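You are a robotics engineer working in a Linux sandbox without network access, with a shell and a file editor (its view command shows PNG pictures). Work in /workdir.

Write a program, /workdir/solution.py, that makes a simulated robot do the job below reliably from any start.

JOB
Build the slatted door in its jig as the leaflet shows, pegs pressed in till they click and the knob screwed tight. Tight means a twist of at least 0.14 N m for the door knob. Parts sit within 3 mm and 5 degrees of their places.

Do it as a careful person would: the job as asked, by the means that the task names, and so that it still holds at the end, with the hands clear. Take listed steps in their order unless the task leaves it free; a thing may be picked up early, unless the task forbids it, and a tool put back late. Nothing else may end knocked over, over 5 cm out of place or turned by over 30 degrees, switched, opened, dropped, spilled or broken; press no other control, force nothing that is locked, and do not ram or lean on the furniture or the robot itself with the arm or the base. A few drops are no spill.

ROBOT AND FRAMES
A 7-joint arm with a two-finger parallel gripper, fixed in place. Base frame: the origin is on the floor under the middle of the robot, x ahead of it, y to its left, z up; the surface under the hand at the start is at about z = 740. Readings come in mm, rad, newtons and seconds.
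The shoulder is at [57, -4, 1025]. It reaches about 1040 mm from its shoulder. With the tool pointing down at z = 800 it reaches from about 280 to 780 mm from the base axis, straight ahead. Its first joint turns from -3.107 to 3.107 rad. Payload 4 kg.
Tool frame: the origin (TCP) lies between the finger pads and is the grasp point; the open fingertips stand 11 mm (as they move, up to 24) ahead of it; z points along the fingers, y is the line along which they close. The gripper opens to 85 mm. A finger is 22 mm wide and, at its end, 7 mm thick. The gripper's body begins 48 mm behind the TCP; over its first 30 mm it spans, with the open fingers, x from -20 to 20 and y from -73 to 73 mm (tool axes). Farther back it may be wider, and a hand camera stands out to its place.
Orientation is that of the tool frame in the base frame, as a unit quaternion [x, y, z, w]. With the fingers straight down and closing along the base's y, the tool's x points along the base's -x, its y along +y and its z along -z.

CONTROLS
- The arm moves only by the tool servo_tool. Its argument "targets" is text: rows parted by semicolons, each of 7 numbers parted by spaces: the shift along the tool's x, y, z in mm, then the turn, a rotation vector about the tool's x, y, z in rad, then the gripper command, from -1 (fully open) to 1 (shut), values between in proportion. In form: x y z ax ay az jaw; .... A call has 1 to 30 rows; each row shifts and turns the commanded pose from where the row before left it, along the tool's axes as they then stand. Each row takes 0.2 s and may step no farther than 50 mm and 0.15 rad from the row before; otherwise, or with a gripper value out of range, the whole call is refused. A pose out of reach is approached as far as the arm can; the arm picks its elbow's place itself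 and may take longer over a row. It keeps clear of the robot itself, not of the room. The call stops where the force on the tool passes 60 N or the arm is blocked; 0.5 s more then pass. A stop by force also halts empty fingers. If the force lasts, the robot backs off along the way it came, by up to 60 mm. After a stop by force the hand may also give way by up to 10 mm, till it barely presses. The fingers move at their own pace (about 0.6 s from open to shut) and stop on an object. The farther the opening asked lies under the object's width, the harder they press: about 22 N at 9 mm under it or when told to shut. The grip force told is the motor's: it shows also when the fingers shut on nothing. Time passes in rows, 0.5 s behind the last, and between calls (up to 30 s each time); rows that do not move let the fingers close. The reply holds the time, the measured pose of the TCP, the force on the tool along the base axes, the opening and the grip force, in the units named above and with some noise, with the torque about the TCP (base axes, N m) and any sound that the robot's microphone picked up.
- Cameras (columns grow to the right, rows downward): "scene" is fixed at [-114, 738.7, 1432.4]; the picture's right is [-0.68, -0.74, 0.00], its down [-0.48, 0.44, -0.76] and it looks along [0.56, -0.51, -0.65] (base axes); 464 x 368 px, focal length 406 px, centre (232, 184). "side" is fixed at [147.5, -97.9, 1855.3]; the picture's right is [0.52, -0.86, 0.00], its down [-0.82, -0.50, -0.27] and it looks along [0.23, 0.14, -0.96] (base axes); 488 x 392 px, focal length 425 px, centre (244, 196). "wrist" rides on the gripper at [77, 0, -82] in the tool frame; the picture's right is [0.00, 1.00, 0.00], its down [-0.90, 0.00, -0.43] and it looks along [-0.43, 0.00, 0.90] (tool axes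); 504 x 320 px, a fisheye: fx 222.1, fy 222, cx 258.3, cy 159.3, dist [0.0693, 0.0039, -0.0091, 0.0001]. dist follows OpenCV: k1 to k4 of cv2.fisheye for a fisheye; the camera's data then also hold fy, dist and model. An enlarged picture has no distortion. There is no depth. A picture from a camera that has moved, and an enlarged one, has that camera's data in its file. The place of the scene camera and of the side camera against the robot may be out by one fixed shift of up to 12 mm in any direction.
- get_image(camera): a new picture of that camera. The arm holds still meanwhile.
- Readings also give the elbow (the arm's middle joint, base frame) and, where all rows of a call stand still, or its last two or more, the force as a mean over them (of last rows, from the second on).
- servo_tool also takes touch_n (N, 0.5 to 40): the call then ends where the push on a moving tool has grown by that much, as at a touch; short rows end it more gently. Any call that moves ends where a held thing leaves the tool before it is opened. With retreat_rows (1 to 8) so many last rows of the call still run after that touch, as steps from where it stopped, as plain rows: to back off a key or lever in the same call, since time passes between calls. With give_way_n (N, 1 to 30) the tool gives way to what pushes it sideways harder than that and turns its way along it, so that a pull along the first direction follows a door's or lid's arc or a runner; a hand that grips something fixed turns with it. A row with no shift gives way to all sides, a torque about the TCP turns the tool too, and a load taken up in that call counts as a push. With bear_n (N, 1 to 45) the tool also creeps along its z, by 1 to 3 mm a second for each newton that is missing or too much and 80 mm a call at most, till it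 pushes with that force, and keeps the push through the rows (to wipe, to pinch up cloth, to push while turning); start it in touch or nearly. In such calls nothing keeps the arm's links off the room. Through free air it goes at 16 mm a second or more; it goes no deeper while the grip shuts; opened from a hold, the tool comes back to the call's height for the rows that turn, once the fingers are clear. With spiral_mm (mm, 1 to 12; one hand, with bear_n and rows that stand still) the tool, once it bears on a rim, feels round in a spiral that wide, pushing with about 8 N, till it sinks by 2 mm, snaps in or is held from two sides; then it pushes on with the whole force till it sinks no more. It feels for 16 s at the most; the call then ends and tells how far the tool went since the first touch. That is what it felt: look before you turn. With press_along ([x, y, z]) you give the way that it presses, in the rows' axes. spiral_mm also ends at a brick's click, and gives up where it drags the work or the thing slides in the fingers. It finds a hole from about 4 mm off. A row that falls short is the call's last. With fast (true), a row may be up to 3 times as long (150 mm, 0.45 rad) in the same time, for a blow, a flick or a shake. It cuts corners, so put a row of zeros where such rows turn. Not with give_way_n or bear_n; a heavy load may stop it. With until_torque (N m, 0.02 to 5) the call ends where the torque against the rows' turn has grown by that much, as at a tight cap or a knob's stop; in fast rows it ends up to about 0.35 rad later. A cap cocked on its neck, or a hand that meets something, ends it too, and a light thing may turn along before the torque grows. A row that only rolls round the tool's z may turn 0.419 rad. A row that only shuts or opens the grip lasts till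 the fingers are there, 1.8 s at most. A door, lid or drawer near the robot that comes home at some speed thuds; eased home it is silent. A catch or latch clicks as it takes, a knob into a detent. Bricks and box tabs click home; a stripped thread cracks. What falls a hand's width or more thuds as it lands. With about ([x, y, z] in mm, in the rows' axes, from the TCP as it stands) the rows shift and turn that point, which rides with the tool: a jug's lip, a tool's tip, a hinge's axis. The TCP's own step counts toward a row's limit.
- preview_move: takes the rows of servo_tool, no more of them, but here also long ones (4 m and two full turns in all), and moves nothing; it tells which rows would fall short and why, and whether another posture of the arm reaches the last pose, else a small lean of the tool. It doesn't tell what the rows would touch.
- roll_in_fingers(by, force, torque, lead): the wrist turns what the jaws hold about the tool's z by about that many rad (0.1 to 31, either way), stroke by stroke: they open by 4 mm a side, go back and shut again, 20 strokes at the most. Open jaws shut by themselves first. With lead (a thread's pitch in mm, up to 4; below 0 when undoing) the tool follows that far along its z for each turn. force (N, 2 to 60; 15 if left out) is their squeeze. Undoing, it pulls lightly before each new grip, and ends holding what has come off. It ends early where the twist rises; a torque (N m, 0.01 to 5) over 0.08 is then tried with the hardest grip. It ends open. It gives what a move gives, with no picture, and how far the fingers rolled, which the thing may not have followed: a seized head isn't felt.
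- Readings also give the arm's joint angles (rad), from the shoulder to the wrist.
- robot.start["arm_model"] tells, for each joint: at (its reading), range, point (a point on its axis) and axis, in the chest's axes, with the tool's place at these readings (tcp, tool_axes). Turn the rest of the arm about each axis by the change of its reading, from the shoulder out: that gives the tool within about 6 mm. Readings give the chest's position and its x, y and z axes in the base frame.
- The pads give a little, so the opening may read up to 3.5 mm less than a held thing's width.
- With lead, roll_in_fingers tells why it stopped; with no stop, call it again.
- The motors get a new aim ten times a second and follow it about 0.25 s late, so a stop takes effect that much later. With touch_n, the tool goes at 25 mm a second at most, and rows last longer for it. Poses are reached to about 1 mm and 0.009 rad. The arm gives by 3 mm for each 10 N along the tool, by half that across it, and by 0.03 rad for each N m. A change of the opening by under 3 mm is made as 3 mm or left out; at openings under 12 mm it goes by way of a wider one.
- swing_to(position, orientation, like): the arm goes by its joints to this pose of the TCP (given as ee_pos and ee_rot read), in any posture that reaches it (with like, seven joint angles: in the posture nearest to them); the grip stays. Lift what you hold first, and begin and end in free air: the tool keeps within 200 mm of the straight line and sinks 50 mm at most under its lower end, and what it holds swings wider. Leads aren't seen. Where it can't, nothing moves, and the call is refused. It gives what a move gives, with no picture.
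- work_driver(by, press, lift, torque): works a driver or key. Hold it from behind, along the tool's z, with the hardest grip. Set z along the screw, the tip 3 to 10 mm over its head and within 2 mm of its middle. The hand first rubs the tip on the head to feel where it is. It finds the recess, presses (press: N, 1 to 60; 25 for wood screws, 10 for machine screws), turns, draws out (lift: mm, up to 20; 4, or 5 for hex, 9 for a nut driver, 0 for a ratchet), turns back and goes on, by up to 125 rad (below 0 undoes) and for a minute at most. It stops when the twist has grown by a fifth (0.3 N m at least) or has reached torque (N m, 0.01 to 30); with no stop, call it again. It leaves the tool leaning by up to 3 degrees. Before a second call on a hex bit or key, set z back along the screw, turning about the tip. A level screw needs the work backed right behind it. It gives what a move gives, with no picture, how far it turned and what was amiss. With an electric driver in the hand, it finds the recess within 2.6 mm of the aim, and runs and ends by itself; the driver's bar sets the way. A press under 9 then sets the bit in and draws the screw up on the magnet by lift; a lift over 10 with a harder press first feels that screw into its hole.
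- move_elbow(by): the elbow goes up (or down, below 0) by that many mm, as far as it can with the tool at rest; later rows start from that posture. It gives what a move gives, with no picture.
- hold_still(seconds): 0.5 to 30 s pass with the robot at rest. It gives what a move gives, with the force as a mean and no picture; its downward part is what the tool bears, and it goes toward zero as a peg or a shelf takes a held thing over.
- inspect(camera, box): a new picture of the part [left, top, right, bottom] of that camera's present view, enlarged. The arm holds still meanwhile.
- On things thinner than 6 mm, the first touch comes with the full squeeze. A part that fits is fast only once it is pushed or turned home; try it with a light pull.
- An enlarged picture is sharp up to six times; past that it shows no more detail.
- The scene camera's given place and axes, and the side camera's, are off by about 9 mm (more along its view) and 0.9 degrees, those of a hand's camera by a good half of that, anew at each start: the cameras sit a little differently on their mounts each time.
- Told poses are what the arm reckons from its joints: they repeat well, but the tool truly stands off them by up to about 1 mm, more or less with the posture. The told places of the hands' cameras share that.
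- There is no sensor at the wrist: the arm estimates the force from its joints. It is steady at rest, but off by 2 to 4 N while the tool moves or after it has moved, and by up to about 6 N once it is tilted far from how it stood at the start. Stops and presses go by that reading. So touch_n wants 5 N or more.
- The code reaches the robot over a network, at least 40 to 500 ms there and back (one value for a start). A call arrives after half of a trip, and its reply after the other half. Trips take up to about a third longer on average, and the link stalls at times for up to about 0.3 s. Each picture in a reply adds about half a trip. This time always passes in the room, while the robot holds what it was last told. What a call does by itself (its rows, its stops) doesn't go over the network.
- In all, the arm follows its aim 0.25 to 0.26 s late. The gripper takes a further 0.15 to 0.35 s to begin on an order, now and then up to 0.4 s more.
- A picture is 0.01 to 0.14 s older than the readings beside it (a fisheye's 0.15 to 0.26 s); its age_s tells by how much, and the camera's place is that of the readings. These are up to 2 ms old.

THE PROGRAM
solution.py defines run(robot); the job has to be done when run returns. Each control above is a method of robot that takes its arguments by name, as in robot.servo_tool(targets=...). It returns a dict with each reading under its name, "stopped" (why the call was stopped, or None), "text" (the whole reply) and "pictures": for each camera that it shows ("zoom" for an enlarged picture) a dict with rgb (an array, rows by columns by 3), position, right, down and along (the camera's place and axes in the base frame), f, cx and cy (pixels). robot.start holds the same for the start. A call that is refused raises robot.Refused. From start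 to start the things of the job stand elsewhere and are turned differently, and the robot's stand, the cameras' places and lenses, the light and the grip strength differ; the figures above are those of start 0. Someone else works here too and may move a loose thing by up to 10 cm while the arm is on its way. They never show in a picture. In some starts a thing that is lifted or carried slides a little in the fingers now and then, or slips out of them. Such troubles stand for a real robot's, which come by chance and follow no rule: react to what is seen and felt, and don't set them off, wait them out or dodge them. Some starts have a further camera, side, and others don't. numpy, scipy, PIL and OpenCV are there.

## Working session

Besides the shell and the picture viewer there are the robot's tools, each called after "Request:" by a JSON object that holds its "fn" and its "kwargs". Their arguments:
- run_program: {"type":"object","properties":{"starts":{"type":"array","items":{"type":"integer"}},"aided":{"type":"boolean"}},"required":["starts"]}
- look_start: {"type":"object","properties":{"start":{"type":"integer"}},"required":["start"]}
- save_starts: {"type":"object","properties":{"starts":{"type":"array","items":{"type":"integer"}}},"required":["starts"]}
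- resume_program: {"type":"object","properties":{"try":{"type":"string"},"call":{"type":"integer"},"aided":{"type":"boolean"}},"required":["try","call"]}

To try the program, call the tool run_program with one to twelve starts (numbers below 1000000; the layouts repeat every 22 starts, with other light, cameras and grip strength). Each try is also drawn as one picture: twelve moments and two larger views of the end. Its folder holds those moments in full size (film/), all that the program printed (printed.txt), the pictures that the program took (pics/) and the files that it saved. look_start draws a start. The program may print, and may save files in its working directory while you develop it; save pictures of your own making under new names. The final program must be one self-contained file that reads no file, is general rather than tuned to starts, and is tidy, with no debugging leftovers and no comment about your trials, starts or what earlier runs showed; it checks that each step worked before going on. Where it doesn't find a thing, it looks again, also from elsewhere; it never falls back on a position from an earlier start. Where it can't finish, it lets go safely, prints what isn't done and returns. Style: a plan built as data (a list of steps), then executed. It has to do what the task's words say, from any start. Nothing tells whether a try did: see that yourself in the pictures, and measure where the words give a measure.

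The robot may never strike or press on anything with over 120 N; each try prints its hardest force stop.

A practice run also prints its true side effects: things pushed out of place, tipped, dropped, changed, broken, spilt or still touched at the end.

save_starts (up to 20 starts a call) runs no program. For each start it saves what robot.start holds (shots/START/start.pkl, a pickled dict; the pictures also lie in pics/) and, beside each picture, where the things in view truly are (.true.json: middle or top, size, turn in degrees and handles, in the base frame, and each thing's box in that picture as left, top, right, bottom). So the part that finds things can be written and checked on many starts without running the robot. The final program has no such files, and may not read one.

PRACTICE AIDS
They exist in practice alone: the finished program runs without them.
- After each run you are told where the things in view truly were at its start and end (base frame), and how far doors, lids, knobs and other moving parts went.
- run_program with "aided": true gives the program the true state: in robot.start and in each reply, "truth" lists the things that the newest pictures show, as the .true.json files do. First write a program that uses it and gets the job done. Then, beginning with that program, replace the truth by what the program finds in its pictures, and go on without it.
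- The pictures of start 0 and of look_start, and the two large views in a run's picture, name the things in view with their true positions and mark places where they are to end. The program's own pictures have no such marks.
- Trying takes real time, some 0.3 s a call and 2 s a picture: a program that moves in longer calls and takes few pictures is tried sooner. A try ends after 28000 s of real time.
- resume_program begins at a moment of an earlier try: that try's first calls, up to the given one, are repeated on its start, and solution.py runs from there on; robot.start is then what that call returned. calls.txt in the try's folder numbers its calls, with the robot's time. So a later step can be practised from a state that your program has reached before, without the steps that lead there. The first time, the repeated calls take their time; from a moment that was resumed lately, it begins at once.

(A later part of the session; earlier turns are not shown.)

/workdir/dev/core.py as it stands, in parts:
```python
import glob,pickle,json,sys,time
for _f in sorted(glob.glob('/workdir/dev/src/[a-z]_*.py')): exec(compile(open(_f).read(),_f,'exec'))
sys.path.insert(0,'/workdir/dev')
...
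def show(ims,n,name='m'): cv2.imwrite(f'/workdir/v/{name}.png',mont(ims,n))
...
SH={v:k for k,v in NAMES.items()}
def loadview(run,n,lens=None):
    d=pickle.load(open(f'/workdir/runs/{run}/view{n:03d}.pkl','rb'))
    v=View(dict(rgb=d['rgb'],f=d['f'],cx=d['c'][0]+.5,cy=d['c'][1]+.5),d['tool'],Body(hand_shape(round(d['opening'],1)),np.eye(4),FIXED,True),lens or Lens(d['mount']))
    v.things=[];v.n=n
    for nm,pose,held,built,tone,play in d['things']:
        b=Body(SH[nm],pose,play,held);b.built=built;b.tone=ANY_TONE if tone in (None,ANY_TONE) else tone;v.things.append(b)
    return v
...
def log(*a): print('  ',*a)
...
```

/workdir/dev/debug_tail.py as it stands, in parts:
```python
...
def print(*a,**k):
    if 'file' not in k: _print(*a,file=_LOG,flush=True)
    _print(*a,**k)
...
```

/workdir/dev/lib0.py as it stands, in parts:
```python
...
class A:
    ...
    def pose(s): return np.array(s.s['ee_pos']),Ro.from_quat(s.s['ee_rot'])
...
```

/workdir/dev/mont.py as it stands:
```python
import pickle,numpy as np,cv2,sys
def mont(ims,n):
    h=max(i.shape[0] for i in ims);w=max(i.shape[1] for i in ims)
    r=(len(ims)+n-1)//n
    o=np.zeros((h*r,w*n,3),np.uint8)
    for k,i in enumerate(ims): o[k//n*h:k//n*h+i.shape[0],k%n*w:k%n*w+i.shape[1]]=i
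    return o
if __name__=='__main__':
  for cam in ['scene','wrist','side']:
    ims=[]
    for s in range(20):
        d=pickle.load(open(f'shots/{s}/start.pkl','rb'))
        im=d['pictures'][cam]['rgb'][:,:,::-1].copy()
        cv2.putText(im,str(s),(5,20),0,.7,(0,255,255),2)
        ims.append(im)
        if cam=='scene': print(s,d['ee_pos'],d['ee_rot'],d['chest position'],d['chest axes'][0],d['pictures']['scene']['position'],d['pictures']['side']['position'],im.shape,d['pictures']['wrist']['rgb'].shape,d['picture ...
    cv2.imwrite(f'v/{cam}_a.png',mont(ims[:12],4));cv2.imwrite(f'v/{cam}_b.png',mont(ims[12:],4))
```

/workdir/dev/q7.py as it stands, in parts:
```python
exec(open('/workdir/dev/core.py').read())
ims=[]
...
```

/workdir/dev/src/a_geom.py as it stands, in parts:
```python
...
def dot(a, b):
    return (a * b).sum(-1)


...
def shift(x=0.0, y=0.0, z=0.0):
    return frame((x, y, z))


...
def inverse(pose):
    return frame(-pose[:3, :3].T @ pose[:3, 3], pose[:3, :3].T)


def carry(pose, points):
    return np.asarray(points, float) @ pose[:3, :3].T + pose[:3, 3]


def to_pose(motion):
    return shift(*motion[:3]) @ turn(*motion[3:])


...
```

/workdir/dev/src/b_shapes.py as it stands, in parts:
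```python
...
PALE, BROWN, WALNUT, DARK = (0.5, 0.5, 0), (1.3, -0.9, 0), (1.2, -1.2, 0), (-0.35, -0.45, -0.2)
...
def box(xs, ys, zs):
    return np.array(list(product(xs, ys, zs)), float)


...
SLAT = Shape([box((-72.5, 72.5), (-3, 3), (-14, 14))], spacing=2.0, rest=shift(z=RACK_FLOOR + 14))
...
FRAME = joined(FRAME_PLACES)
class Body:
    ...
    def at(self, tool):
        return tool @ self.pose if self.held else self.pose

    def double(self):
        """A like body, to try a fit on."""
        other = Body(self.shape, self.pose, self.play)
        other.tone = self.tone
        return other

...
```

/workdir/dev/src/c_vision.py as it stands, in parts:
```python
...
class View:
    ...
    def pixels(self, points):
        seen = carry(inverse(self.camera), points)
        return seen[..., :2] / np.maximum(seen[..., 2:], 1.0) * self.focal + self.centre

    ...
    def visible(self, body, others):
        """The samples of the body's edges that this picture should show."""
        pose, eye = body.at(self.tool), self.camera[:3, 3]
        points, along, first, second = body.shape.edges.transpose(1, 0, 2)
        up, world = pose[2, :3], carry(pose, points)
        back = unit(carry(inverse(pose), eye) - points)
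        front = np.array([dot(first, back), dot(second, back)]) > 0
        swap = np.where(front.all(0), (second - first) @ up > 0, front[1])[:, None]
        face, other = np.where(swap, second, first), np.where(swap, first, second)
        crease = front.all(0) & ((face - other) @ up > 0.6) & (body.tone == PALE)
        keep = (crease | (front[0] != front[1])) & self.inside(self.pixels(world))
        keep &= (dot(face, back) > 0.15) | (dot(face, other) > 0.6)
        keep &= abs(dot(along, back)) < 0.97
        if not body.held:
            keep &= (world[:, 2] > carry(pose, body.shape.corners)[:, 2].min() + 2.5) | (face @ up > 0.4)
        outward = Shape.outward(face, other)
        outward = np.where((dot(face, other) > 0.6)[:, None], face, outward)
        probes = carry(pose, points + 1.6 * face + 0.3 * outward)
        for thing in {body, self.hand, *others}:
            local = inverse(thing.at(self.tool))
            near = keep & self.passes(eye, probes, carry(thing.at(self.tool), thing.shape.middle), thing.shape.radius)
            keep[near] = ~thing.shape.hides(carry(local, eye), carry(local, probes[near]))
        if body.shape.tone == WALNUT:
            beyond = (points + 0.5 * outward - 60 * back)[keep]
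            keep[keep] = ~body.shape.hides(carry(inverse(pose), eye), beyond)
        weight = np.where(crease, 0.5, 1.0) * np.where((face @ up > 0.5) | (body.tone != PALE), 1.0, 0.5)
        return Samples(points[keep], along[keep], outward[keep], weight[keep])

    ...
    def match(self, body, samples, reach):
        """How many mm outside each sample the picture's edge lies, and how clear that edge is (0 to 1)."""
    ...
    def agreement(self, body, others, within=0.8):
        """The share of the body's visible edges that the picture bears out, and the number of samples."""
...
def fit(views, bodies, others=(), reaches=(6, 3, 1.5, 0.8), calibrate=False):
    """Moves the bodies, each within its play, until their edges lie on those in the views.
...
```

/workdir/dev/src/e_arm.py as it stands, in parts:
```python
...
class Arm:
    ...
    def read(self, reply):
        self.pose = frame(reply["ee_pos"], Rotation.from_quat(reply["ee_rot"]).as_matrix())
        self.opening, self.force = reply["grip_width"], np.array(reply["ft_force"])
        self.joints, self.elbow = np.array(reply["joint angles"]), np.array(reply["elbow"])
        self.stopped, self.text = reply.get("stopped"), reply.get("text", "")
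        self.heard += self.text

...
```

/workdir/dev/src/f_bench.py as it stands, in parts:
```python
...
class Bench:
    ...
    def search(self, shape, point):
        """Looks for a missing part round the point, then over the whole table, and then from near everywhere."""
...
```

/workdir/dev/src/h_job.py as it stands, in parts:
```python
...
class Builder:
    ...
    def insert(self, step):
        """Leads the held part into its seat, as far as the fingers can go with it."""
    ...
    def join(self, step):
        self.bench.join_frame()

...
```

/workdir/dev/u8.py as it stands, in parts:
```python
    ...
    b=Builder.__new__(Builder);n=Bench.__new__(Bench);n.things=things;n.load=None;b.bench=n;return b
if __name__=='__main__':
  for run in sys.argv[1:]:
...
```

View /workdir/v/m.png

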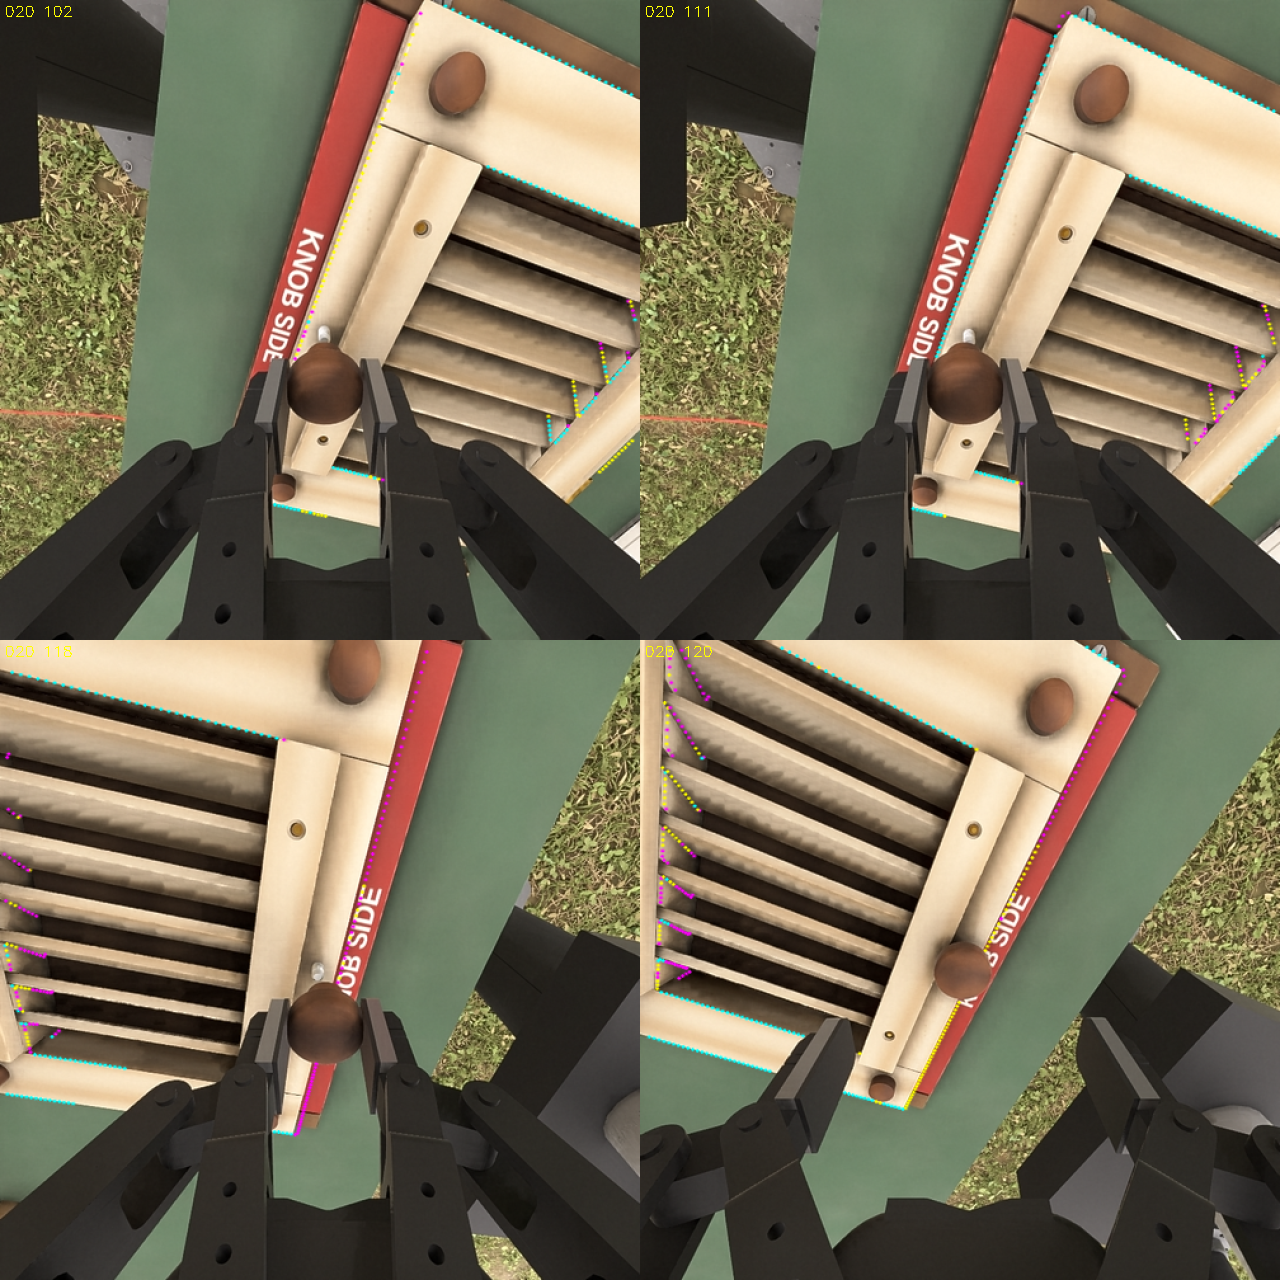

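```bash
cd /workdir/runs/020_start2; ls | grep -v view | head -40; ls pics | head -8; ls pics | wc -l; cat pics/$(ls pics | grep json | sed -n 8p) | head -c 900; echo; grep -h -A1 "TRUTH before" ../020_start*/log.txt | grep -v "^--" | paste - - | grep SLAT | cut -c16-200 | head -70
```

```text
calls.txt
film
film.png
log.txt
pics
printed.txt
solution.py
state01.pkl
state02.pkl
state03.pkl
state04.pkl
state05.pkl
state06.pkl
state07.pkl
state08.pkl
state09.pkl
state10.pkl
state11.pkl
state12.pkl
state13.pkl
state14.pkl
state15.pkl
state16.pkl
state17.pkl
state18.pkl
state19.pkl
000_scene.json
000_scene.png
000_side.json
000_side.png
000_wrist.json
000_wrist.png
005_zoom.json
005_zoom.png
254
{"position": [427.7, -387.2, 1207.9], "right": [-0.7201, -0.6938, 0.0028], "down": [-0.6938, 0.7201, 0.0063], "along": [-0.0063, 0.0026, -1.0], "f": 278.1, "cx": 252.5, "cy": 283.1, "age_s": 0.232}
 SLAT d [-0.1  0.1 -0.7] yaw 90.0 180 tilt 130 40	   held 65 [0.74 0.73 0.73 0.73 0.73 0.6  0.73 0.72 0.74] [-0.2 -0.0 -0.1 | 0 -1 0]
 SLAT d [ 0.5  0.2 -0.2] yaw 90.0 180 tilt 130 40	   held 66 [0.79 0.79 0.84 0.8  0.79 0.79 0.84 0.72 0.65] [-0.0 0.2 -0.1 | 0 1 -3]
 SLAT d [-0.1 -0.6  0.3] yaw 90.0 -180 tilt 51 40	   held 69 [0.98] [-0.2 -0.2 0.1 | -0 2 -1]
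 SLAT d [ 0.4 -0.1 -0.1] yaw 90.0 -180 tilt 50 40	   held 70 [0.84] [-0.1 0.1 0.0 | 0 3 1]
 SLAT d [ 0.3 -0.1 -0.7] yaw 91.0 -180 tilt 50 40	   held 73 [1.] [-0.6 -0.1 -0.3 | -0 -3 -0]
 SLAT d [ 0.8  0.5 -0.7] yaw 89.0 180 tilt 50 40	   held 74 [0.84] [0.0 0.0 -0.0 | 0 2 -2]
 SLAT d [ 1.1 -0.3 -0.9] yaw 90.0 -180 tilt 130 40	   held 77 [0.75 0.75 0.76 0.76 0.68 0.73 0.73 0.73 0.77] [-0.1 0.0 -0.2 | 0 -2 -1]
 SLAT d [ 0.9 -0.1 -0.5] yaw 90.0 180 tilt 130 40	   held 78 [0.76 0.81 0.82 0.82 0.81 0.74 0.76 0.79 0.74] [-0.1 0.1 -0.1 | 0 2 -3]
 SLAT d [ 1.  -0.3 -0.2] yaw 90.0 -180 tilt 130 40	   held 84 [0.85] [0.1 0.0 0.0 | 0 2 -1]
 SLAT d [0.7 0.4 0.1] yaw 89.0 180 tilt 130 40	   held 85 [0.81 0.81 0.82 0.8  0.81 0.77 0.81 0.8  0.82] [0.0 0.1 0.1 | 0 3 -3]
 SLAT d [ 0.2  0.4 -0.2] yaw 91.0 180 tilt 51 40	   held 88 [1.] [-0.5 -0.2 -0.3 | -0 -3 -0]
 SLAT d [ 0.3  0.2 -0.8] yaw 92.0 180 tilt 50 40	   held 89 [0.82] [0.3 0.1 -0.0 | 0 -2 -2]
 SLAT d [ 0.3 -0.1 -0.4] yaw 90.0 180 tilt 50 40	   held 92 [1.] [-0.1 -0.2 0.0 | -0 -1 -0]
 SLAT d [ 0.3  0.4 -0.5] yaw 89.0 180 tilt 49 40	   held 93 [0.7  0.72 0.73 0.71 0.72 0.64 0.71 0.68 0.64] [0.1 0.1 -0.1 | 0 -0 -1]
 SLAT d [ 0.7 -0.4 -1.1] yaw 90.0 -180 tilt 49 40	   held 57 [0.95] [-0.4 -0.0 0.2 | -0 2 -1]
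 SLAT d [ 1.2 -0.5 -0.4] yaw 90.0 180 tilt 50 40	   held 58 [0.84] [-0.2 -0.0 0.1 | -0 3 -1]
 SLAT d [ 0.2 -0.5 -0.4] yaw 90.0 180 tilt 51 40	   held 61 [0.9] [0.1 -0.1 -0.2 | -0 -4 -1]
 SLAT d [ 0.4 -0.4  0.2] yaw 90.0 180 tilt 50 40	   held 62 [0.84] [-0.5 0.1 0.1 | 0 5 -0]
 SLAT d [-0.8  0.2 -0.3] yaw 90.0 180 tilt 130 40	   held 65 [0.9] [0.1 -0.1 -0.2 | -0 -4 -1]
 SLAT d [-0.1 -0.3 -0.4] yaw 89.0 180 tilt 130 40	   held 66 [0.75 0.83 0.87 0.83 0.81 0.71 0.87 0.76 0.87] [-7.2 0.0 0.1 | 0 24 0]
 SLAT d [ 0.5 -0.2 -0.1] yaw 90.0 -180 tilt 51 40	   held 69 [0.68 0.73 0.74 0.75 0.75 0.64 0.73 0.67 0.76] [-0.1 -0.1 0.0 | -0 0 -0]
 SLAT d [0.9 0.3 0.4] yaw 90.0 180 tilt 50 40	   held 70 [0.91] [-0.6 0.0 -0.0 | 0 1 -1]
 SLAT d [ 0.8 -0.2  1. ] yaw 90.0 180 tilt 50 40	   held 73 [0.61 0.59 0.58 0.59 0.57 0.53 0.63 0.58 0.58] [0.0 -0.0 -0.0 | 1 -0 -2]
 SLAT d [ 1.6 -0.1  1.4] yaw 89.0 180 tilt 49 40	   held 74 [0.89] [0.0 0.0 -0.0 | 1 -0 -3]
 SLAT d [-1.   0.5  1.1] yaw 90.0 180 tilt 50 40	   held 77 [0.65 0.66 0.66 0.63 0.66 0.63 0.66 0.25 0.67] [-1.0 0.0 0.1 | -1 -1 -1]
 SLAT d [0.6 0.3 0.9] yaw 90.0 -180 tilt 50 40	   held 78 [0.8  0.85 0.85 0.85 0.66 0.85 0.66 0.85 0.64] [0.1 -0.0 0.1 | -0 -4 -1]
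 SLAT d [0.3 0.3 0.1] yaw 91.0 -180 tilt 50 40	   held 81 [0.44 0.56 0.58 0.32 0.62 0.59 0.63 0.59 0.62] [-0.6 0.1 0.1 | 0 1 0]
 SLAT d [-0.2  1.1  0.4] yaw 90.0 180 tilt 50 40	   held 82 [0.68 0.68 0.75 0.46 0.51 0.75 0.7  0.27 0.66] [-0.1 -0.1 -0.1 | -1 1 1]
 SLAT d [-1.3 -0.  -0.2] yaw 90.0 -180 tilt 130 40	   held 61 [0.81 0.8  0.83 0.8  0.79 0.8  0.81 0.8  0.65] [0.1 0.2 -0.1 | 0 -3 1]
 SLAT d [-1.9 -1.4  0.5] yaw 90.0 180 tilt 130 40	   held 62 [0.73 0.73 0.81 0.75 0.73 0.75 0.75 0.72 0.72] [-0.8 0.1 -0.1 | 0 2 -0]
 SLAT d [-0.   0.7 -0.8] yaw 90.0 180 tilt 50 40	   held 65 [0.9] [-0.0 0.0 -0.5 | 0 -8 1]
 SLAT d [0.  0.6 0.1] yaw 89.0 180 tilt 50 40	   held 66 [0.8  0.88 0.87 0.86 0.88 0.72 0.87 0.86 0.73] [-0.0 -0.0 -0.1 | -0 -1 0]
 SLAT d [-1.2 -0.6  0.1] yaw 90.0 180 tilt 130 40	   held 69 [0.63 0.65 0.62 0.64 0.65 0.53 0.65 0.63 0.65] [0.5 0.1 0.0 | 0 -1 1]
 SLAT d [-1.6 -0.9 -0.1] yaw 90.0 -180 tilt 130 40	   held 70 [0.74 0.73 0.68 0.76 0.72 0.58 0.68 0.7  0.72] [-0.9 0.0 -0.0 | 0 2 -0]
 SLAT d [-0.9 -1.  -0.3] yaw 90.0 -180 tilt 129 40	   held 73 [0.56 0.61 0.6  0.6  0.61 0.52 0.6  0.72 0.62] [0.3 0.2 0.0 | 0 -1 1]
 SLAT d [-0.8 -0.8 -0.4] yaw 88.0 -180 tilt 130 40	   held 74 [0.62 0.68 0.65 0.77 0.66 0.59 0.62 0.74 0.65] [0.0 -0.1 -0.0 | -0 -0 0]
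 SLAT d [-0.8 -0.9  0.4] yaw 89.0 -180 tilt 130 40	   held 77 [0.58 0.66 0.66 0.66 0.67 0.58 0.66 0.67 0.66] [0.0 0.1 0.0 | 0 -1 1]
 SLAT d [-1.2 -1.   0.6] yaw 88.0 180 tilt 130 40	   held 78 [0.73 0.75 0.77 0.75 0.73 0.64 0.67 0.84 0.71] [-0.2 0.1 -0.6 | -0 34 1]
 SLAT d [-2.8  0.8 -0. ] yaw 89.0 -180 tilt 130 40	   held 81 [0.9] [-0.6 0.0 -0.5 | 0 -7 2]
 SLAT d [-2.3  1.   0.1] yaw 88.0 180 tilt 130 40	   held 82 [0.83] [-0.1 -0.0 -0.1 | -0 -0 0]
 SLAT d [ 0.2 -1.5 -0.1] yaw 90.0 -180 tilt 51 40	   held 85 [0.53 0.53 0.57 0.51 0.43 0.59 0.49 0.58 0.43] [-0.1 0.3 0.0 | 2 -1 5]
 SLAT d [ 0.6 -1.1 -0.6] yaw 93.0 180 tilt 49 40	   held 86 [0.63 0.67 0.68 0.66 0.66 0.63 0.65 0.66 0.62] [-0.4 0.2 -0.4 | -1 4 -6]
 SLAT d [ 0.2 -0.2 -0.3] yaw 90.0 -180 tilt 129 40	   held 61 [0.62 0.64 0.61 0.65 0.63 0.53 0.66 0.62 0.66] [0.0 0.1 0.0 | 0 0 -1]
 SLAT d [-0.3  0.1  0. ] yaw 90.0 -180 tilt 130 40	   held 62 [0.79 0.79 0.79 0.83 0.79 0.76 0.85 0.7  0.77] [-0.3 -0.0 -0.0 | -0 1 -1]
 SLAT d [0.1 0.  0.2] yaw 90.0 -180 tilt 130 40	   held 65 [0.9] [-0.2 -0.1 -0.1 | -0 -1 -1]
 SLAT d [ 0.2 -0.2  0.4] yaw 90.0 -180 tilt 130 40	   held 66 [0.82] [-0.3 0.0 0.2 | 0 2 -0]
 SLAT d [0.2 0.5 0.6] yaw 91.0 -180 tilt 130 40	   held 69 [0.92] [-0.1 -0.2 -0.2 | -0 -4 0]
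 SLAT d [0.5 0.6 0.1] yaw 90.0 -180 tilt 130 40	   held 70 [0.81 0.83 0.84 0.83 0.83 0.69 0.83 0.83 0.84] [-0.1 0.1 0.2 | 0 2 0]
 SLAT d [-0.9 -0.1  0.2] yaw 90.0 -180 tilt 50 40	   held 73 [0.9] [-0.4 -0.2 -0.2 | -0 -3 -0]
 SLAT d [-0.1  0.5  0.1] yaw 90.0 -180 tilt 50 40	   held 74 [0.81 0.82 0.82 0.82 0.82 0.82 0.82 0.82 0.82] [-0.4 0.1 0.2 | 0 2 -1]
 SLAT d [ 0.7 -0.6 -0.5] yaw 90.0 180 tilt 130 40	   held 77 [0.93] [-0.3 -0.2 -0.2 | -0 -3 -1]
 SLAT d [ 1.  -0.3 -0.5] yaw 89.0 -180 tilt 130 40	   held 78 [0.82] [-0.2 0.1 0.1 | 0 1 -1]
 SLAT d [-0.2  0.6 -0.5] yaw 90.0 180 tilt 50 40	   held 81 [0.91] [-0.3 -0.1 -0.4 | -0 -7 -1]
 SLAT d [0.8 0.6 0.1] yaw 89.0 -180 tilt 49 40	   held 82 [0.88] [-0.2 -0.1 0.1 | -0 1 -0]
 SLAT d [-2.5  0.2 -0. ] yaw 90.0 -180 tilt 50 40	   held 85 [0.54 0.67 0.58 0.67 0.63 0.67 0.61 0.68 0.56] [0.0 0.2 0.1 | 1 -3 2]
 SLAT d [-2.1  0.  -0. ] yaw 88.0 180 tilt 46 40	   held 86 [0.61 0.63 0.64 0.61 0.59 0.63 0.62 0.56 0.58] [-0.1 -0.3 -0.1 | -2 4 -8]
 SLAT d [-2.6  0.9 -0. ] yaw 89.0 -179 tilt 46 40	   held 87 [0.36 0.45 0.45 0.44 0.39 0.46 0.43 0.44 0.47] [0.1 0.2 0.1 | 1 -2 4]
 SLAT d [-2.7  0.3  0.1] yaw 87.0 180 tilt 47 40	   held 88 [0.64 0.7  0.73 0.67 0.71 0.72 0.66 0.61 0.71] [-0.1 -0.2 -0.0 | -1 2 -4]
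 SLAT d [-0.5 -0.4 -0.1] yaw 90.0 180 tilt 50 40	   held 61 [0.87] [0.4 -0.1 -0.0 | -0 -2 1]
 SLAT d [-0.8 -0.3 -0.3] yaw 90.0 180 tilt 50 40	   held 62 [0.9] [-0.9 0.1 -0.1 | 0 2 -1]
 SLAT d [-0.3 -0.4 -0.6] yaw 90.0 -180 tilt 50 40	   held 65 [0.86] [0.3 -0.1 -0.1 | -0 -0 -0]
 SLAT d [-0.5  0.2 -0.2] yaw 89.0 180 tilt 50 40	   held 66 [0.92] [-0.8 0.1 -0.1 | 0 2 -1]
 SLAT d [-0.6 -0.  -0.4] yaw 90.0 180 tilt 50 40	   held 69 [0.84] [0.2 -0.1 -0.1 | -0 1 -1]
 SLAT d [-0.6  0.1 -0. ] yaw 90.0 180 tilt 50 40	   held 70 [0.81 0.88 0.89 0.9  0.88 0.88 0.86 0.69 0.89] [-1.1 0.1 -1.1 | 0 13 -0]
 SLAT d [-0.  -0.6 -0.1] yaw 90.0 180 tilt 49 40	   held 73 [0.86] [0.5 0.0 -0.0 | 0 -0 -1]
 SLAT d [-0.6 -0.1 -0.4] yaw 89.0 180 tilt 50 40	   held 74 [0.89] [-0.9 -0.0 -0.1 | -0 2 -1]
 SLAT d [-0.  -0.  -0.6] yaw 90.0 180 tilt 51 40	   held 77 [0.88] [0.6 -0.1 -0.1 | -0 -0 -0]
 SLAT d [-0.4  0.2  0.4] yaw 90.0 180 tilt 50 40	   held 78 [0.94] [-0.7 0.1 -0.1 | 0 2 -2]
 SLAT d [-0.8 -0.1 -0.3] yaw 90.0 180 tilt 50 40	   held 81 [0.86] [0.3 -0.1 -0.0 | -0 -0 -1]
 SLAT d [-0.6 -0.1  0.1] yaw 90.0 -180 tilt 49 40	   held 82 [0.81 0.88 0.88 0.88 0.88 0.68 0.83 0.71 0.87] [-0.3 0.1 -0.0 | 0 0 -1]
```

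```bash
cd /workdir; cat > dev/p10.py <<'E'
import sys;sys.path.insert(0,'/workdir/dev')
from core import *
ims=[]
for a in sys.argv[1:]:
    r,n=a.split(':')
    for k in n.split(','):
        v=loadview('020_start'+r,int(k));b=[b for b in v.things if b.held]
        b=b[0] if b else min([b for b in v.things if b.shape is SLAT and not b.built],key=lambda b:np.linalg.norm(b.centre-v.tool[:3,3]))
        P=b.at(v.tool);col=[]
        for x in sorted((-72.5,72.5),key=lambda x:-carry(inverse(v.tool)@P,(x,0,0))[0]):
            c=v.pixels(carry(P,box((x,),(-3,3),(-14,14))));m=c.mean(0);s=4
            M=np.array([[s,0,100-s*m[0]],[0,s,160-s*m[1]]]);im=cv2.warpAffine(v.rgb[:,:,::-1].astype(np.uint8),M,(200,320),flags=cv2.INTER_CUBIC)
            for p in c: cv2.circle(im,tuple(int(t) for t in (p-m)*s+(100,160)),2,(255,0,255),-1)
            cv2.putText(im,r+' '+k,(4,16),0,.5,(0,255,255),1);col.append(im)
        ims.append(np.vstack(col))
show(ims,9)
E
python3 dev/p10.py 4:84,85,86,61 3:80,81,82,73,85 2:65,66,73,81 0:65,69 7:61,62,81
```

```text
(no output)
```

View /workdir/v/m.png

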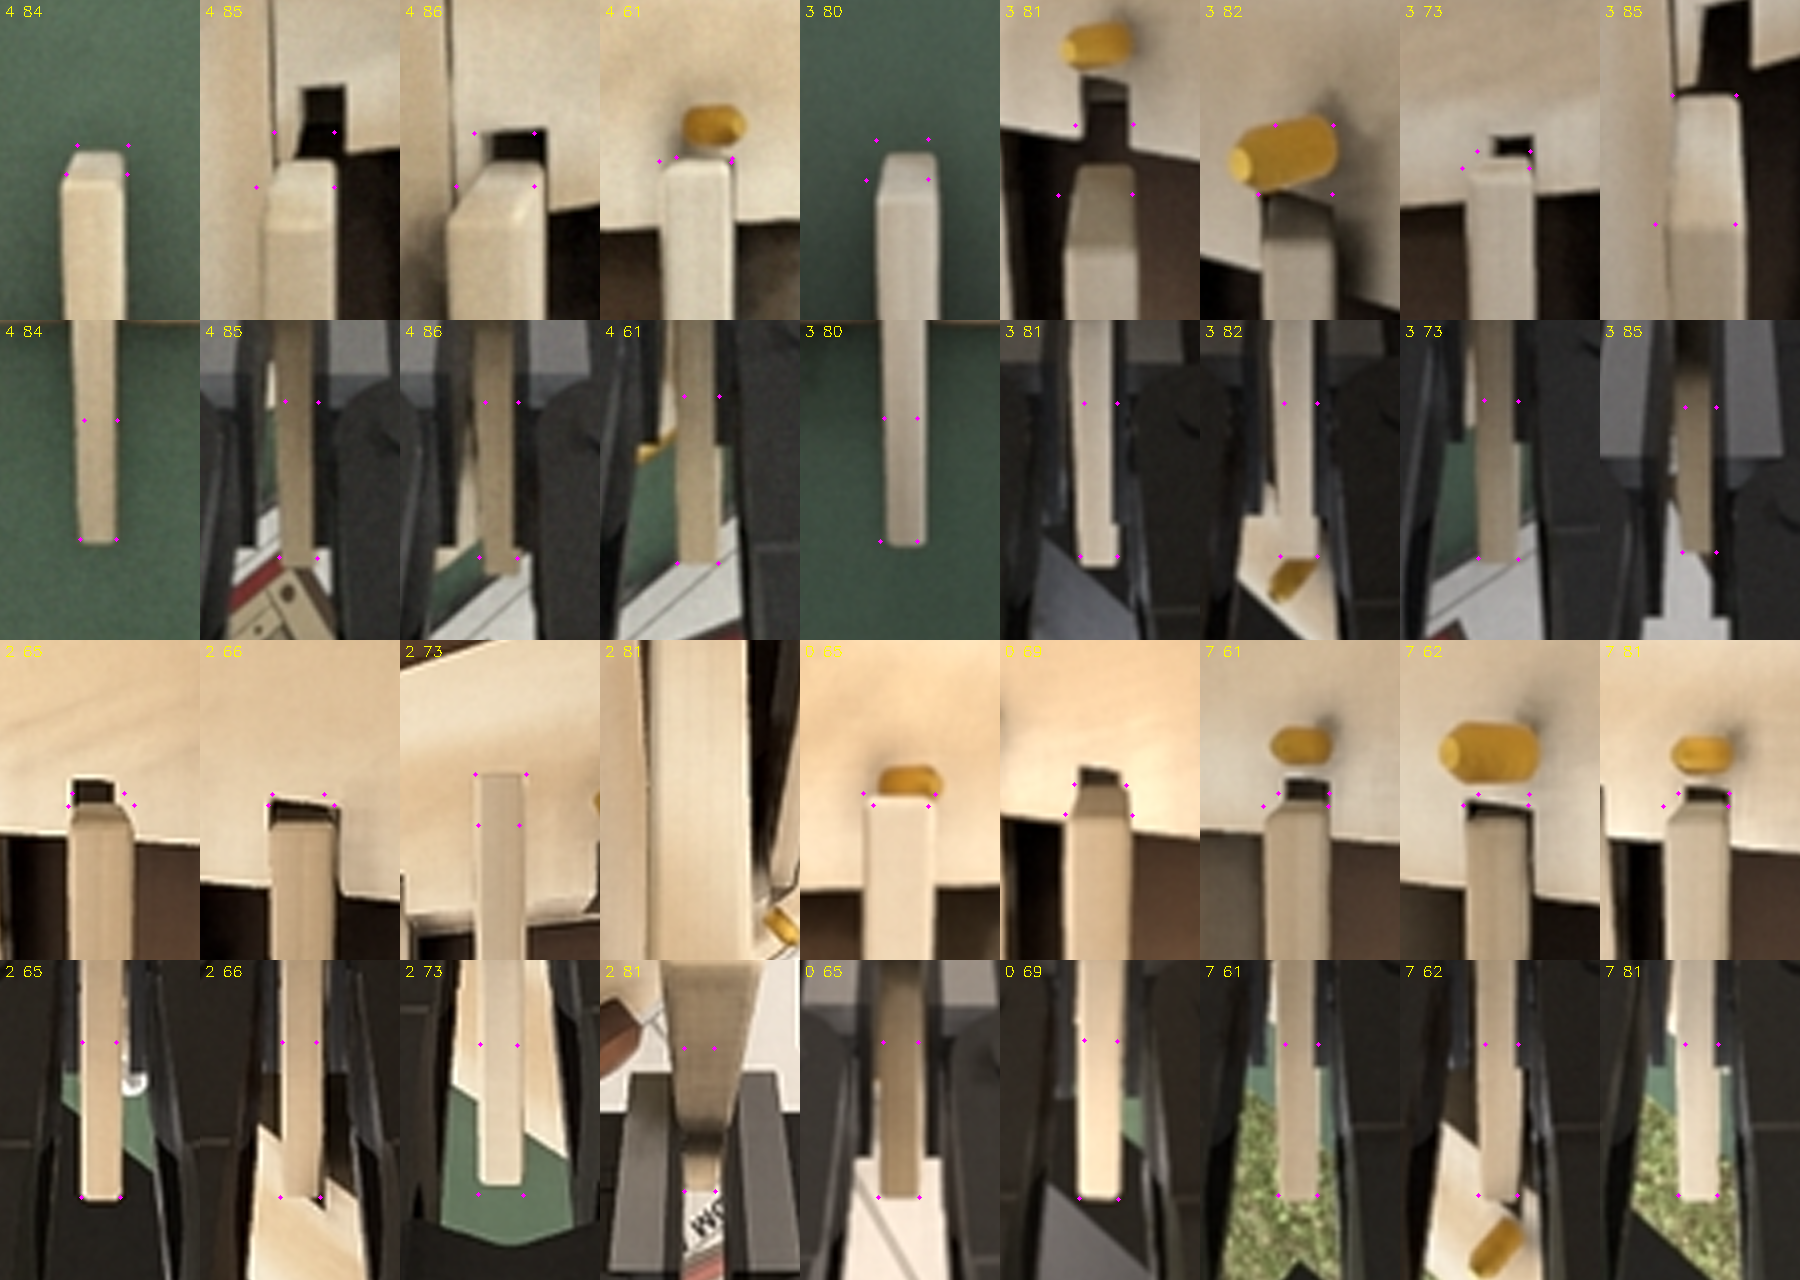

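```bash
cd /workdir; for f in runs/018*/log.txt runs/019*/log.txt runs/020*/log.txt; do awk -v f=$f '/gripped/{g=1} /TRUTH before/{if(g){print f, $0; getline; print $0}; g=0}' $f; done | paste - - | grep -v unseen | python3 -c "
import sys,re
import numpy as np
from collections import defaultdict
D=defaultdict(list)
for l in sys.stdin:
    m=re.search(r'before (\w+) d \[([^\]]*)\]',l);d=np.array(m[2].split(),float);D[m[1]].append(d)
    if 1.9<abs(d).max()<40: print(l[5:19],' '.join(l.split()[3:])[:190])
for k,v in D.items():
    v=np.array(v);v=v[abs(v).max(1)<40];print(k,len(v),v.mean(0).round(2),v.std(0).round(2))
"; grep -h "left the tool" runs/020*/log.txt | cut -c1-150
```

```text
018_start11/lo HINGE_STILE d [-0.4 -0.2 12.1] yaw -90.0 -90 tilt 0 0 held 13 [0.25 0.93] [0.2 -0.0 11.7 | 1 -2 -1]
018_start9/log SLAT d [-0.1 -0.1 2. ] yaw 90.0 180 tilt 130 40 held 26 [0.87 0.84] [0.4 0.0 0.0 | 0 -1 -1]
020_start0/log PEG d [-1.2 -0.1 2.1] yaw -126.0 180 tilt 0 0 held 47 [0.98] [-0.1 -0.1 -0.5 | -0 -0 -0]
020_start3/log PEG d [ 2. -0.5 0.7] yaw -41.0 0 tilt 0 1 held 25 [0.87] [0.8 -0.1 0.1 | 0 5 -0]
020_start3/log PEG d [ 2.3 -0.3 0.3] yaw -71.0 -0 tilt 0 1 held 32 [0.92] [0.9 0.1 -0.2 | -0 1 0]
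020_start3/log SLAT d [-2.8 0.8 -0. ] yaw 89.0 -180 tilt 130 40 held 81 [0.9] [-0.6 0.0 -0.5 | 0 -7 2]
020_start4/log SLAT d [-2.5 0.2 -0. ] yaw 90.0 -180 tilt 50 40 held 85 [0.54 0.67 0.58 0.67 0.63 0.67 0.61 0.68 0.56] [0.0 0.2 0.1 | 1 -3 2]
020_start7/log PEG d [-0.5 -0.3 2.2] yaw 122.0 -180 tilt 1 1 held 43 [0.96] [-0.0 -0.0 -0.4 | 0 0 -0]
KNOB_STILE 16 [ 0.5  -0.15  0.14] [0.5  0.49 0.52]
HINGE_STILE 14 [ 0.32 -0.16  0.51] [0.72 0.44 3.25]
NARROW_RAIL 14 [ 0.21 -0.19  0.29] [0.71 0.42 0.4 ]
WIDE_RAIL 14 [ 0.25 -0.13  0.16] [0.73 0.36 0.45]
SLAT 44 [-0.15 -0.15 -0.13] [0.8  0.47 0.55]
PEG 17 [0.28 0.11 0.71] [0.99 0.5  0.77]
STRIP 10 [ 0.47 -0.4  -0.93] [0.54 0.35 0.52]
   [654.6] [567.5, -123.0, 840.7] 0.0 stopped in row 4: the held thing left the tool; the commanded pose is now the measured one
press in peg 3: the arm stopped short (stopped in row 4: the held thing left the tool; the commanded pose is now the measured one)
```

```bash
cd /workdir; cat > dev/e1.py <<'E'
exec(open('/workdir/dev/core.py').read())
import re
def logs(pats):
    for p in pats:
        for f in sorted(glob.glob(f'/workdir/runs/{p}/log.txt')): yield f.split('/')[-2],open(f).read().split('\n')
def vec(s): return np.array(s.replace('|',' ').split(),float)
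SP=[];HD=[];DR=[]
for run,L in logs(['020*','018*']):
    last=None
    for i,l in enumerate(L):
        m=re.match(r' +spot (\w+) (\d+) \S+ \[(.*)\]',l)
        if m: last=(m[1],int(m[2]),vec(m[3]))
        m=re.match(r' +TRUTH before (\w+) d \[([^\]]*)\]',l)
        if m and abs(vec(m[2])).max()<15:
            n=int(L[i+1].split()[1]);HD.append((run,m[1],n,vec(m[2]),last is not None))
            if last and last[0]==m[1] and abs(vec(m[2])).max()<5 and abs(last[2][:3]).max()<6: SP.append((run,*last,vec(m[2])))
            last=None
        m=re.match(r' +door (\d+) drift.*FRAM',l)
        if m and run[:3]=='020': DR.append((run,int(m[1])))
def spot_eval(shapes):
    E={}
    for run,nm,n,mv,d in SP:
        if nm not in shapes: continue
        v=loadview(run,n);ax=v.pixels(np.array([b.centre for b in v.things if b.shape is SH[nm] and not b.built]))
        b=[b for b in v.things if b.shape is SH[nm] and not b.built][np.linalg.norm(ax-v.size/2,axis=1).argmin()]
        P=b.pose@to_pose(mv*[1,1,1,1e-3,1e-3,1e-3]);true=carry(P,b.shape.middle)+v.told[:3,:3]@d;o=[t for t in v.things if t is not b];e=[]
        for p in ((0,0),(2,1),(-2,-1)):
            t=b.double();t.pose=b.pose@shift(*p);v.lens.mount=v.lens.mount.copy();fit([v],[t],o,(5,2.5,1.2,.7));e.append([(t.centre-true)@v.told[:3,0],v.agreement(t,o)[0],(t.centre-b.centre)@v.told[:3,1]])
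        E.setdefault(nm,[]).append(e)
    for k,e in E.items():
        e=np.array(e);print('  spot %-12s n %d mean %.2f std %.2f max %.1f spread %.2f/%.1f lateral %.2f/%.1f agree %.2f min %.2f'%(k,len(e),e[:,:,0].mean(),e[:,:,0].std(),abs(e[:,:,0]).max(),np.ptp(e[:,:,0],axis=1).mean(),np.ptp(e[:,:,0],axis=1).max(),e[:,:,2].std(),abs(e[:,:,2]).max(),e[:,:,1].mean(),e[:,:,1].min()),flush=True)
def door_eval(every=2):
    out=[]
    for run in sorted({r for r,_ in DR}):
        ns=[n for r,n in DR if r==run];P0=[b for b in loadview(run,ns[6]).things if b.shape is FRAME][0].pose;e=[]
        for n in ns[::every]+ns[-3:]:
            v=loadview(run,n);b=[b for b in v.things if b.shape is FRAME][0];b.pose=P0
            fit([v],[b],v.things,(4,2,1,.6));D=inverse(P0)@v.told@inverse(v.tool)@b.pose
            q=carry(inverse(P0),v.told[:3,3]);q[2]=30;e.append(np.r_[carry(D,q)-q,v.agreement(b,v.things)[0],n])
        e=np.array(e);e[:,:3]-=np.median(e[:,:3],axis=0);out.append(e)
        print('  door',run,e[:,:3].std(0),abs(e[:,:3]).max(0),'agree %.2f'%e[:,3].mean(),e[abs(e[:,:2]).max(1)>1.2,4],flush=True)
PALES=('SLAT','STRIP','KNOB_STILE','HINGE_STILE','NARROW_RAIL','WIDE_RAIL')
if __name__=='__main__':
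    spot_eval(PALES) if sys.argv[1]=='s' else door_eval()
E
time (python3 dev/e1.py s > /tmp/a0 & python3 dev/e1.py d > /tmp/a1; wait); cat /tmp/a0 /tmp/a1
```

```text
  spot KNOB_STILE   n 16 mean -0.50 std 0.51 max 1.3 spread 0.00/0.0 lateral 0.22/0.7 agree 0.94 min 0.92
  spot HINGE_STILE  n 13 mean -0.37 std 0.72 max 1.9 spread 0.00/0.0 lateral 0.25/0.5 agree 0.94 min 0.92
  spot NARROW_RAIL  n 14 mean -0.20 std 0.70 max 1.4 spread 0.00/0.0 lateral 0.29/0.8 agree 0.99 min 0.98
  spot WIDE_RAIL    n 14 mean -0.25 std 0.72 max 1.6 spread 0.00/0.0 lateral 0.20/0.4 agree 1.00 min 0.99
  spot SLAT         n 44 mean 0.11 std 0.73 max 2.8 spread 0.14/3.2 lateral 0.51/2.0 agree 0.99 min 0.88
  spot STRIP        n 10 mean -0.35 std 0.87 max 3.2 spread 0.58/3.8 lateral 0.35/1.1 agree 0.94 min 0.69
  door 020_start0 [0.32 0.25 0.22] [0.63 0.58 0.43] agree 0.90 []
  door 020_start2 [0.29 0.67 0.34] [0.75 2.45 0.64] agree 0.91 [102.]
  door 020_start3 [0.34 0.34 0.38] [0.76 0.59 0.64] agree 0.87 []
  door 020_start4 [0.46 0.23 0.17] [1.29 0.55 0.33] agree 0.86 [116. 116.]
  door 020_start7 [0.19 0.32 0.17] [0.42 0.72 0.32] agree 0.93 []
real	0m15.119s
user	0m18.549s
sys	0m0.562s
```

```bash
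cd /workdir; cat > dev/e2.py <<'E'
__name__='x';exec(open('/workdir/dev/e1.py').read())
src=open('/workdir/dev/src/c_vision.py').read()
def variant(graze,bottom,crease):
    s=src.replace('(dot(face, back) > 0.15)','(dot(face, back) > %s)'%graze)
    s=s.replace('& (body.tone == PALE)\n','& (body.tone == PALE) & (dot(other, back) > %s)\n'%crease,1)
    if bottom==1: s=s.replace('if not body.held:','if not body.held and body.shape is not SLAT:')
    if bottom==2: s=s.replace('if not body.held:','if False:')
    exec(s,globals())
for v in eval(sys.argv[1]):
    print(v);variant(*v);spot_eval(PALES);door_eval()
E
time (python3 dev/e2.py "[(0,1,0),(0,1,.3),(0,1,2)]" > /tmp/a0 & python3 dev/e2.py "[(0,2,0),(0,2,.3),(0,2,2)]" > /tmp/a1; wait); cat /tmp/a0 /tmp/a1
```

```text
(0, 1, 0)
  spot KNOB_STILE   n 16 mean -0.50 std 0.51 max 1.3 spread 0.00/0.0 lateral 0.22/0.7 agree 0.94 min 0.92
  spot HINGE_STILE  n 13 mean -0.37 std 0.72 max 1.9 spread 0.00/0.0 lateral 0.25/0.5 agree 0.94 min 0.92
  spot NARROW_RAIL  n 14 mean -0.20 std 0.70 max 1.4 spread 0.00/0.0 lateral 0.29/0.8 agree 0.99 min 0.98
  spot WIDE_RAIL    n 14 mean -0.25 std 0.72 max 1.6 spread 0.00/0.0 lateral 0.20/0.4 agree 1.00 min 0.99
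  spot SLAT         n 44 mean -0.03 std 0.62 max 2.8 spread 0.09/3.6 lateral 0.51/2.0 agree 0.98 min 0.88
  spot STRIP        n 10 mean -0.35 std 0.87 max 3.2 spread 0.58/3.8 lateral 0.35/1.1 agree 0.94 min 0.68
  door 020_start0 [0.32 0.25 0.22] [0.63 0.58 0.43] agree 0.90 []
  door 020_start2 [0.29 0.41 0.34] [0.75 0.8  0.65] agree 0.91 []
  door 020_start3 [0.35 0.34 0.38] [0.76 0.59 0.67] agree 0.87 []
  door 020_start4 [0.46 0.23 0.17] [1.29 0.55 0.33] agree 0.86 [116. 116.]
  door 020_start7 [0.19 0.31 0.17] [0.42 0.71 0.31] agree 0.93 []
(0, 1, 0.3)
  spot KNOB_STILE   n 16 mean -0.46 std 0.47 max 1.1 spread 0.00/0.0 lateral 0.22/0.7 agree 0.94 min 0.92
  spot HINGE_STILE  n 13 mean -0.38 std 0.71 max 1.9 spread 0.00/0.0 lateral 0.25/0.5 agree 0.94 min 0.92
  spot NARROW_RAIL  n 14 mean -0.19 std 0.70 max 1.4 spread 0.00/0.0 lateral 0.29/0.8 agree 0.99 min 0.98
  spot WIDE_RAIL    n 14 mean -0.24 std 0.72 max 1.6 spread 0.00/0.0 lateral 0.20/0.4 agree 1.00 min 0.99
  spot SLAT         n 44 mean -0.09 std 0.73 max 3.2 spread 0.20/2.7 lateral 0.51/2.0 agree 0.98 min 0.90
  spot STRIP        n 10 mean -0.47 std 0.90 max 3.2 spread 0.39/3.8 lateral 0.35/1.1 agree 0.96 min 0.69
  door 020_start0 [0.33 0.23 0.21] [0.63 0.56 0.44] agree 0.91 []
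  door 020_start2 [0.35 0.33 0.37] [0.84 0.68 0.69] agree 0.90 []
  door 020_start3 [0.41 0.33 0.35] [0.83 0.73 0.61] agree 0.87 []
  door 020_start4 [0.46 0.22 0.15] [1.28 0.5  0.31] agree 0.86 [116. 116.]
  door 020_start7 [0.2  0.2  0.19] [0.44 0.35 0.41] agree 0.92 []
(0, 1, 2)
  spot KNOB_STILE   n 16 mean -0.46 std 0.47 max 1.1 spread 0.00/0.0 lateral 0.22/0.7 agree 0.95 min 0.92
  spot HINGE_STILE  n 13 mean -0.38 std 0.71 max 1.9 spread 0.00/0.0 lateral 0.25/0.5 agree 0.95 min 0.93
  spot NARROW_RAIL  n 14 mean -0.19 std 0.70 max 1.4 spread 0.00/0.0 lateral 0.29/0.8 agree 1.00 min 1.00
  spot WIDE_RAIL    n 14 mean -0.24 std 0.72 max 1.6 spread 0.00/0.0 lateral 0.20/0.4 agree 1.00 min 1.00
  spot SLAT         n 44 mean -0.09 std 0.73 max 3.2 spread 0.20/2.7 lateral 0.51/2.0 agree 0.98 min 0.90
  spot STRIP        n 10 mean -0.54 std 0.56 max 1.5 spread 0.01/0.0 lateral 0.35/1.1 agree 0.98 min 0.94
  door 020_start0 [0.38 0.24 0.24] [0.82 0.56 0.4 ] agree 0.93 []
  door 020_start2 [0.36 0.32 0.26] [0.97 0.62 0.49] agree 0.93 []
  door 020_start3 [0.39 0.27 0.32] [0.94 0.73 0.58] agree 0.89 []
  door 020_start4 [0.44 0.18 0.18] [1.18 0.44 0.42] agree 0.89 []
  door 020_start7 [0.21 0.2  0.15] [0.46 0.34 0.29] agree 0.94 []
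(0, 2, 0)
  spot KNOB_STILE   n 16 mean -0.50 std 0.51 max 1.3 spread 0.00/0.0 lateral 0.22/0.7 agree 0.94 min 0.92
  spot HINGE_STILE  n 13 mean -0.37 std 0.72 max 1.9 spread 0.00/0.0 lateral 0.25/0.5 agree 0.94 min 0.92
  spot NARROW_RAIL  n 14 mean -0.20 std 0.70 max 1.4 spread 0.00/0.0 lateral 0.29/0.8 agree 0.99 min 0.98
  spot WIDE_RAIL    n 14 mean -0.25 std 0.72 max 1.6 spread 0.00/0.0 lateral 0.20/0.4 agree 1.00 min 0.99
  spot SLAT         n 44 mean -0.03 std 0.62 max 2.8 spread 0.09/3.6 lateral 0.51/2.0 agree 0.98 min 0.88
  spot STRIP        n 10 mean -0.49 std 0.55 max 1.2 spread 0.02/0.2 lateral 0.35/1.1 agree 0.95 min 0.93
  door 020_start0 [0.32 0.25 0.22] [0.63 0.58 0.43] agree 0.90 []
  door 020_start2 [0.29 0.41 0.34] [0.75 0.8  0.65] agree 0.91 []
  door 020_start3 [0.35 0.34 0.38] [0.76 0.59 0.67] agree 0.87 []
  door 020_start4 [0.46 0.23 0.17] [1.29 0.55 0.33] agree 0.86 [116. 116.]
  door 020_start7 [0.19 0.31 0.17] [0.42 0.71 0.31] agree 0.93 []
(0, 2, 0.3)
  spot KNOB_STILE   n 16 mean -0.46 std 0.47 max 1.1 spread 0.00/0.0 lateral 0.22/0.7 agree 0.94 min 0.92
  spot HINGE_STILE  n 13 mean -0.38 std 0.71 max 1.9 spread 0.00/0.0 lateral 0.25/0.5 agree 0.94 min 0.92
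  spot NARROW_RAIL  n 14 mean -0.19 std 0.70 max 1.4 spread 0.00/0.0 lateral 0.29/0.8 agree 0.99 min 0.98
  spot WIDE_RAIL    n 14 mean -0.24 std 0.72 max 1.6 spread 0.00/0.0 lateral 0.20/0.4 agree 1.00 min 0.99
  spot SLAT         n 44 mean -0.09 std 0.73 max 3.2 spread 0.20/2.7 lateral 0.51/2.0 agree 0.98 min 0.90
  spot STRIP        n 10 mean -0.49 std 0.56 max 1.2 spread 0.02/0.2 lateral 0.36/1.1 agree 0.97 min 0.94
  door 020_start0 [0.33 0.23 0.21] [0.63 0.56 0.44] agree 0.91 []
  door 020_start2 [0.35 0.33 0.37] [0.84 0.68 0.69] agree 0.90 []
  door 020_start3 [0.41 0.33 0.34] [0.83 0.75 0.61] agree 0.87 []
  door 020_start4 [0.46 0.22 0.15] [1.28 0.5  0.31] agree 0.86 [116. 116.]
  door 020_start7 [0.2  0.2  0.19] [0.44 0.35 0.41] agree 0.92 []
(0, 2, 2)
  spot KNOB_STILE   n 16 mean -0.46 std 0.47 max 1.1 spread 0.00/0.0 lateral 0.22/0.7 agree 0.95 min 0.92
  spot HINGE_STILE  n 13 mean -0.38 std 0.71 max 1.9 spread 0.00/0.0 lateral 0.25/0.5 agree 0.95 min 0.93
  spot NARROW_RAIL  n 14 mean -0.19 std 0.70 max 1.4 spread 0.00/0.0 lateral 0.29/0.8 agree 1.00 min 1.00
  spot WIDE_RAIL    n 14 mean -0.24 std 0.72 max 1.6 spread 0.00/0.0 lateral 0.20/0.4 agree 1.00 min 1.00
  spot SLAT         n 44 mean -0.09 std 0.73 max 3.2 spread 0.20/2.7 lateral 0.51/2.0 agree 0.98 min 0.90
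  spot STRIP        n 10 mean -0.50 std 0.56 max 1.2 spread 0.01/0.0 lateral 0.36/1.1 agree 0.97 min 0.94
  door 020_start0 [0.38 0.24 0.24] [0.82 0.56 0.4 ] agree 0.92 []
  door 020_start2 [0.36 0.32 0.26] [0.97 0.62 0.49] agree 0.93 []
  door 020_start3 [0.39 0.27 0.32] [0.94 0.73 0.58] agree 0.89 []
  door 020_start4 [0.44 0.18 0.18] [1.18 0.44 0.42] agree 0.89 []
  door 020_start7 [0.21 0.2  0.15] [0.46 0.34 0.29] agree 0.94 []
real	0m48.087s
user	1m28.754s
sys	0m0.449s
```

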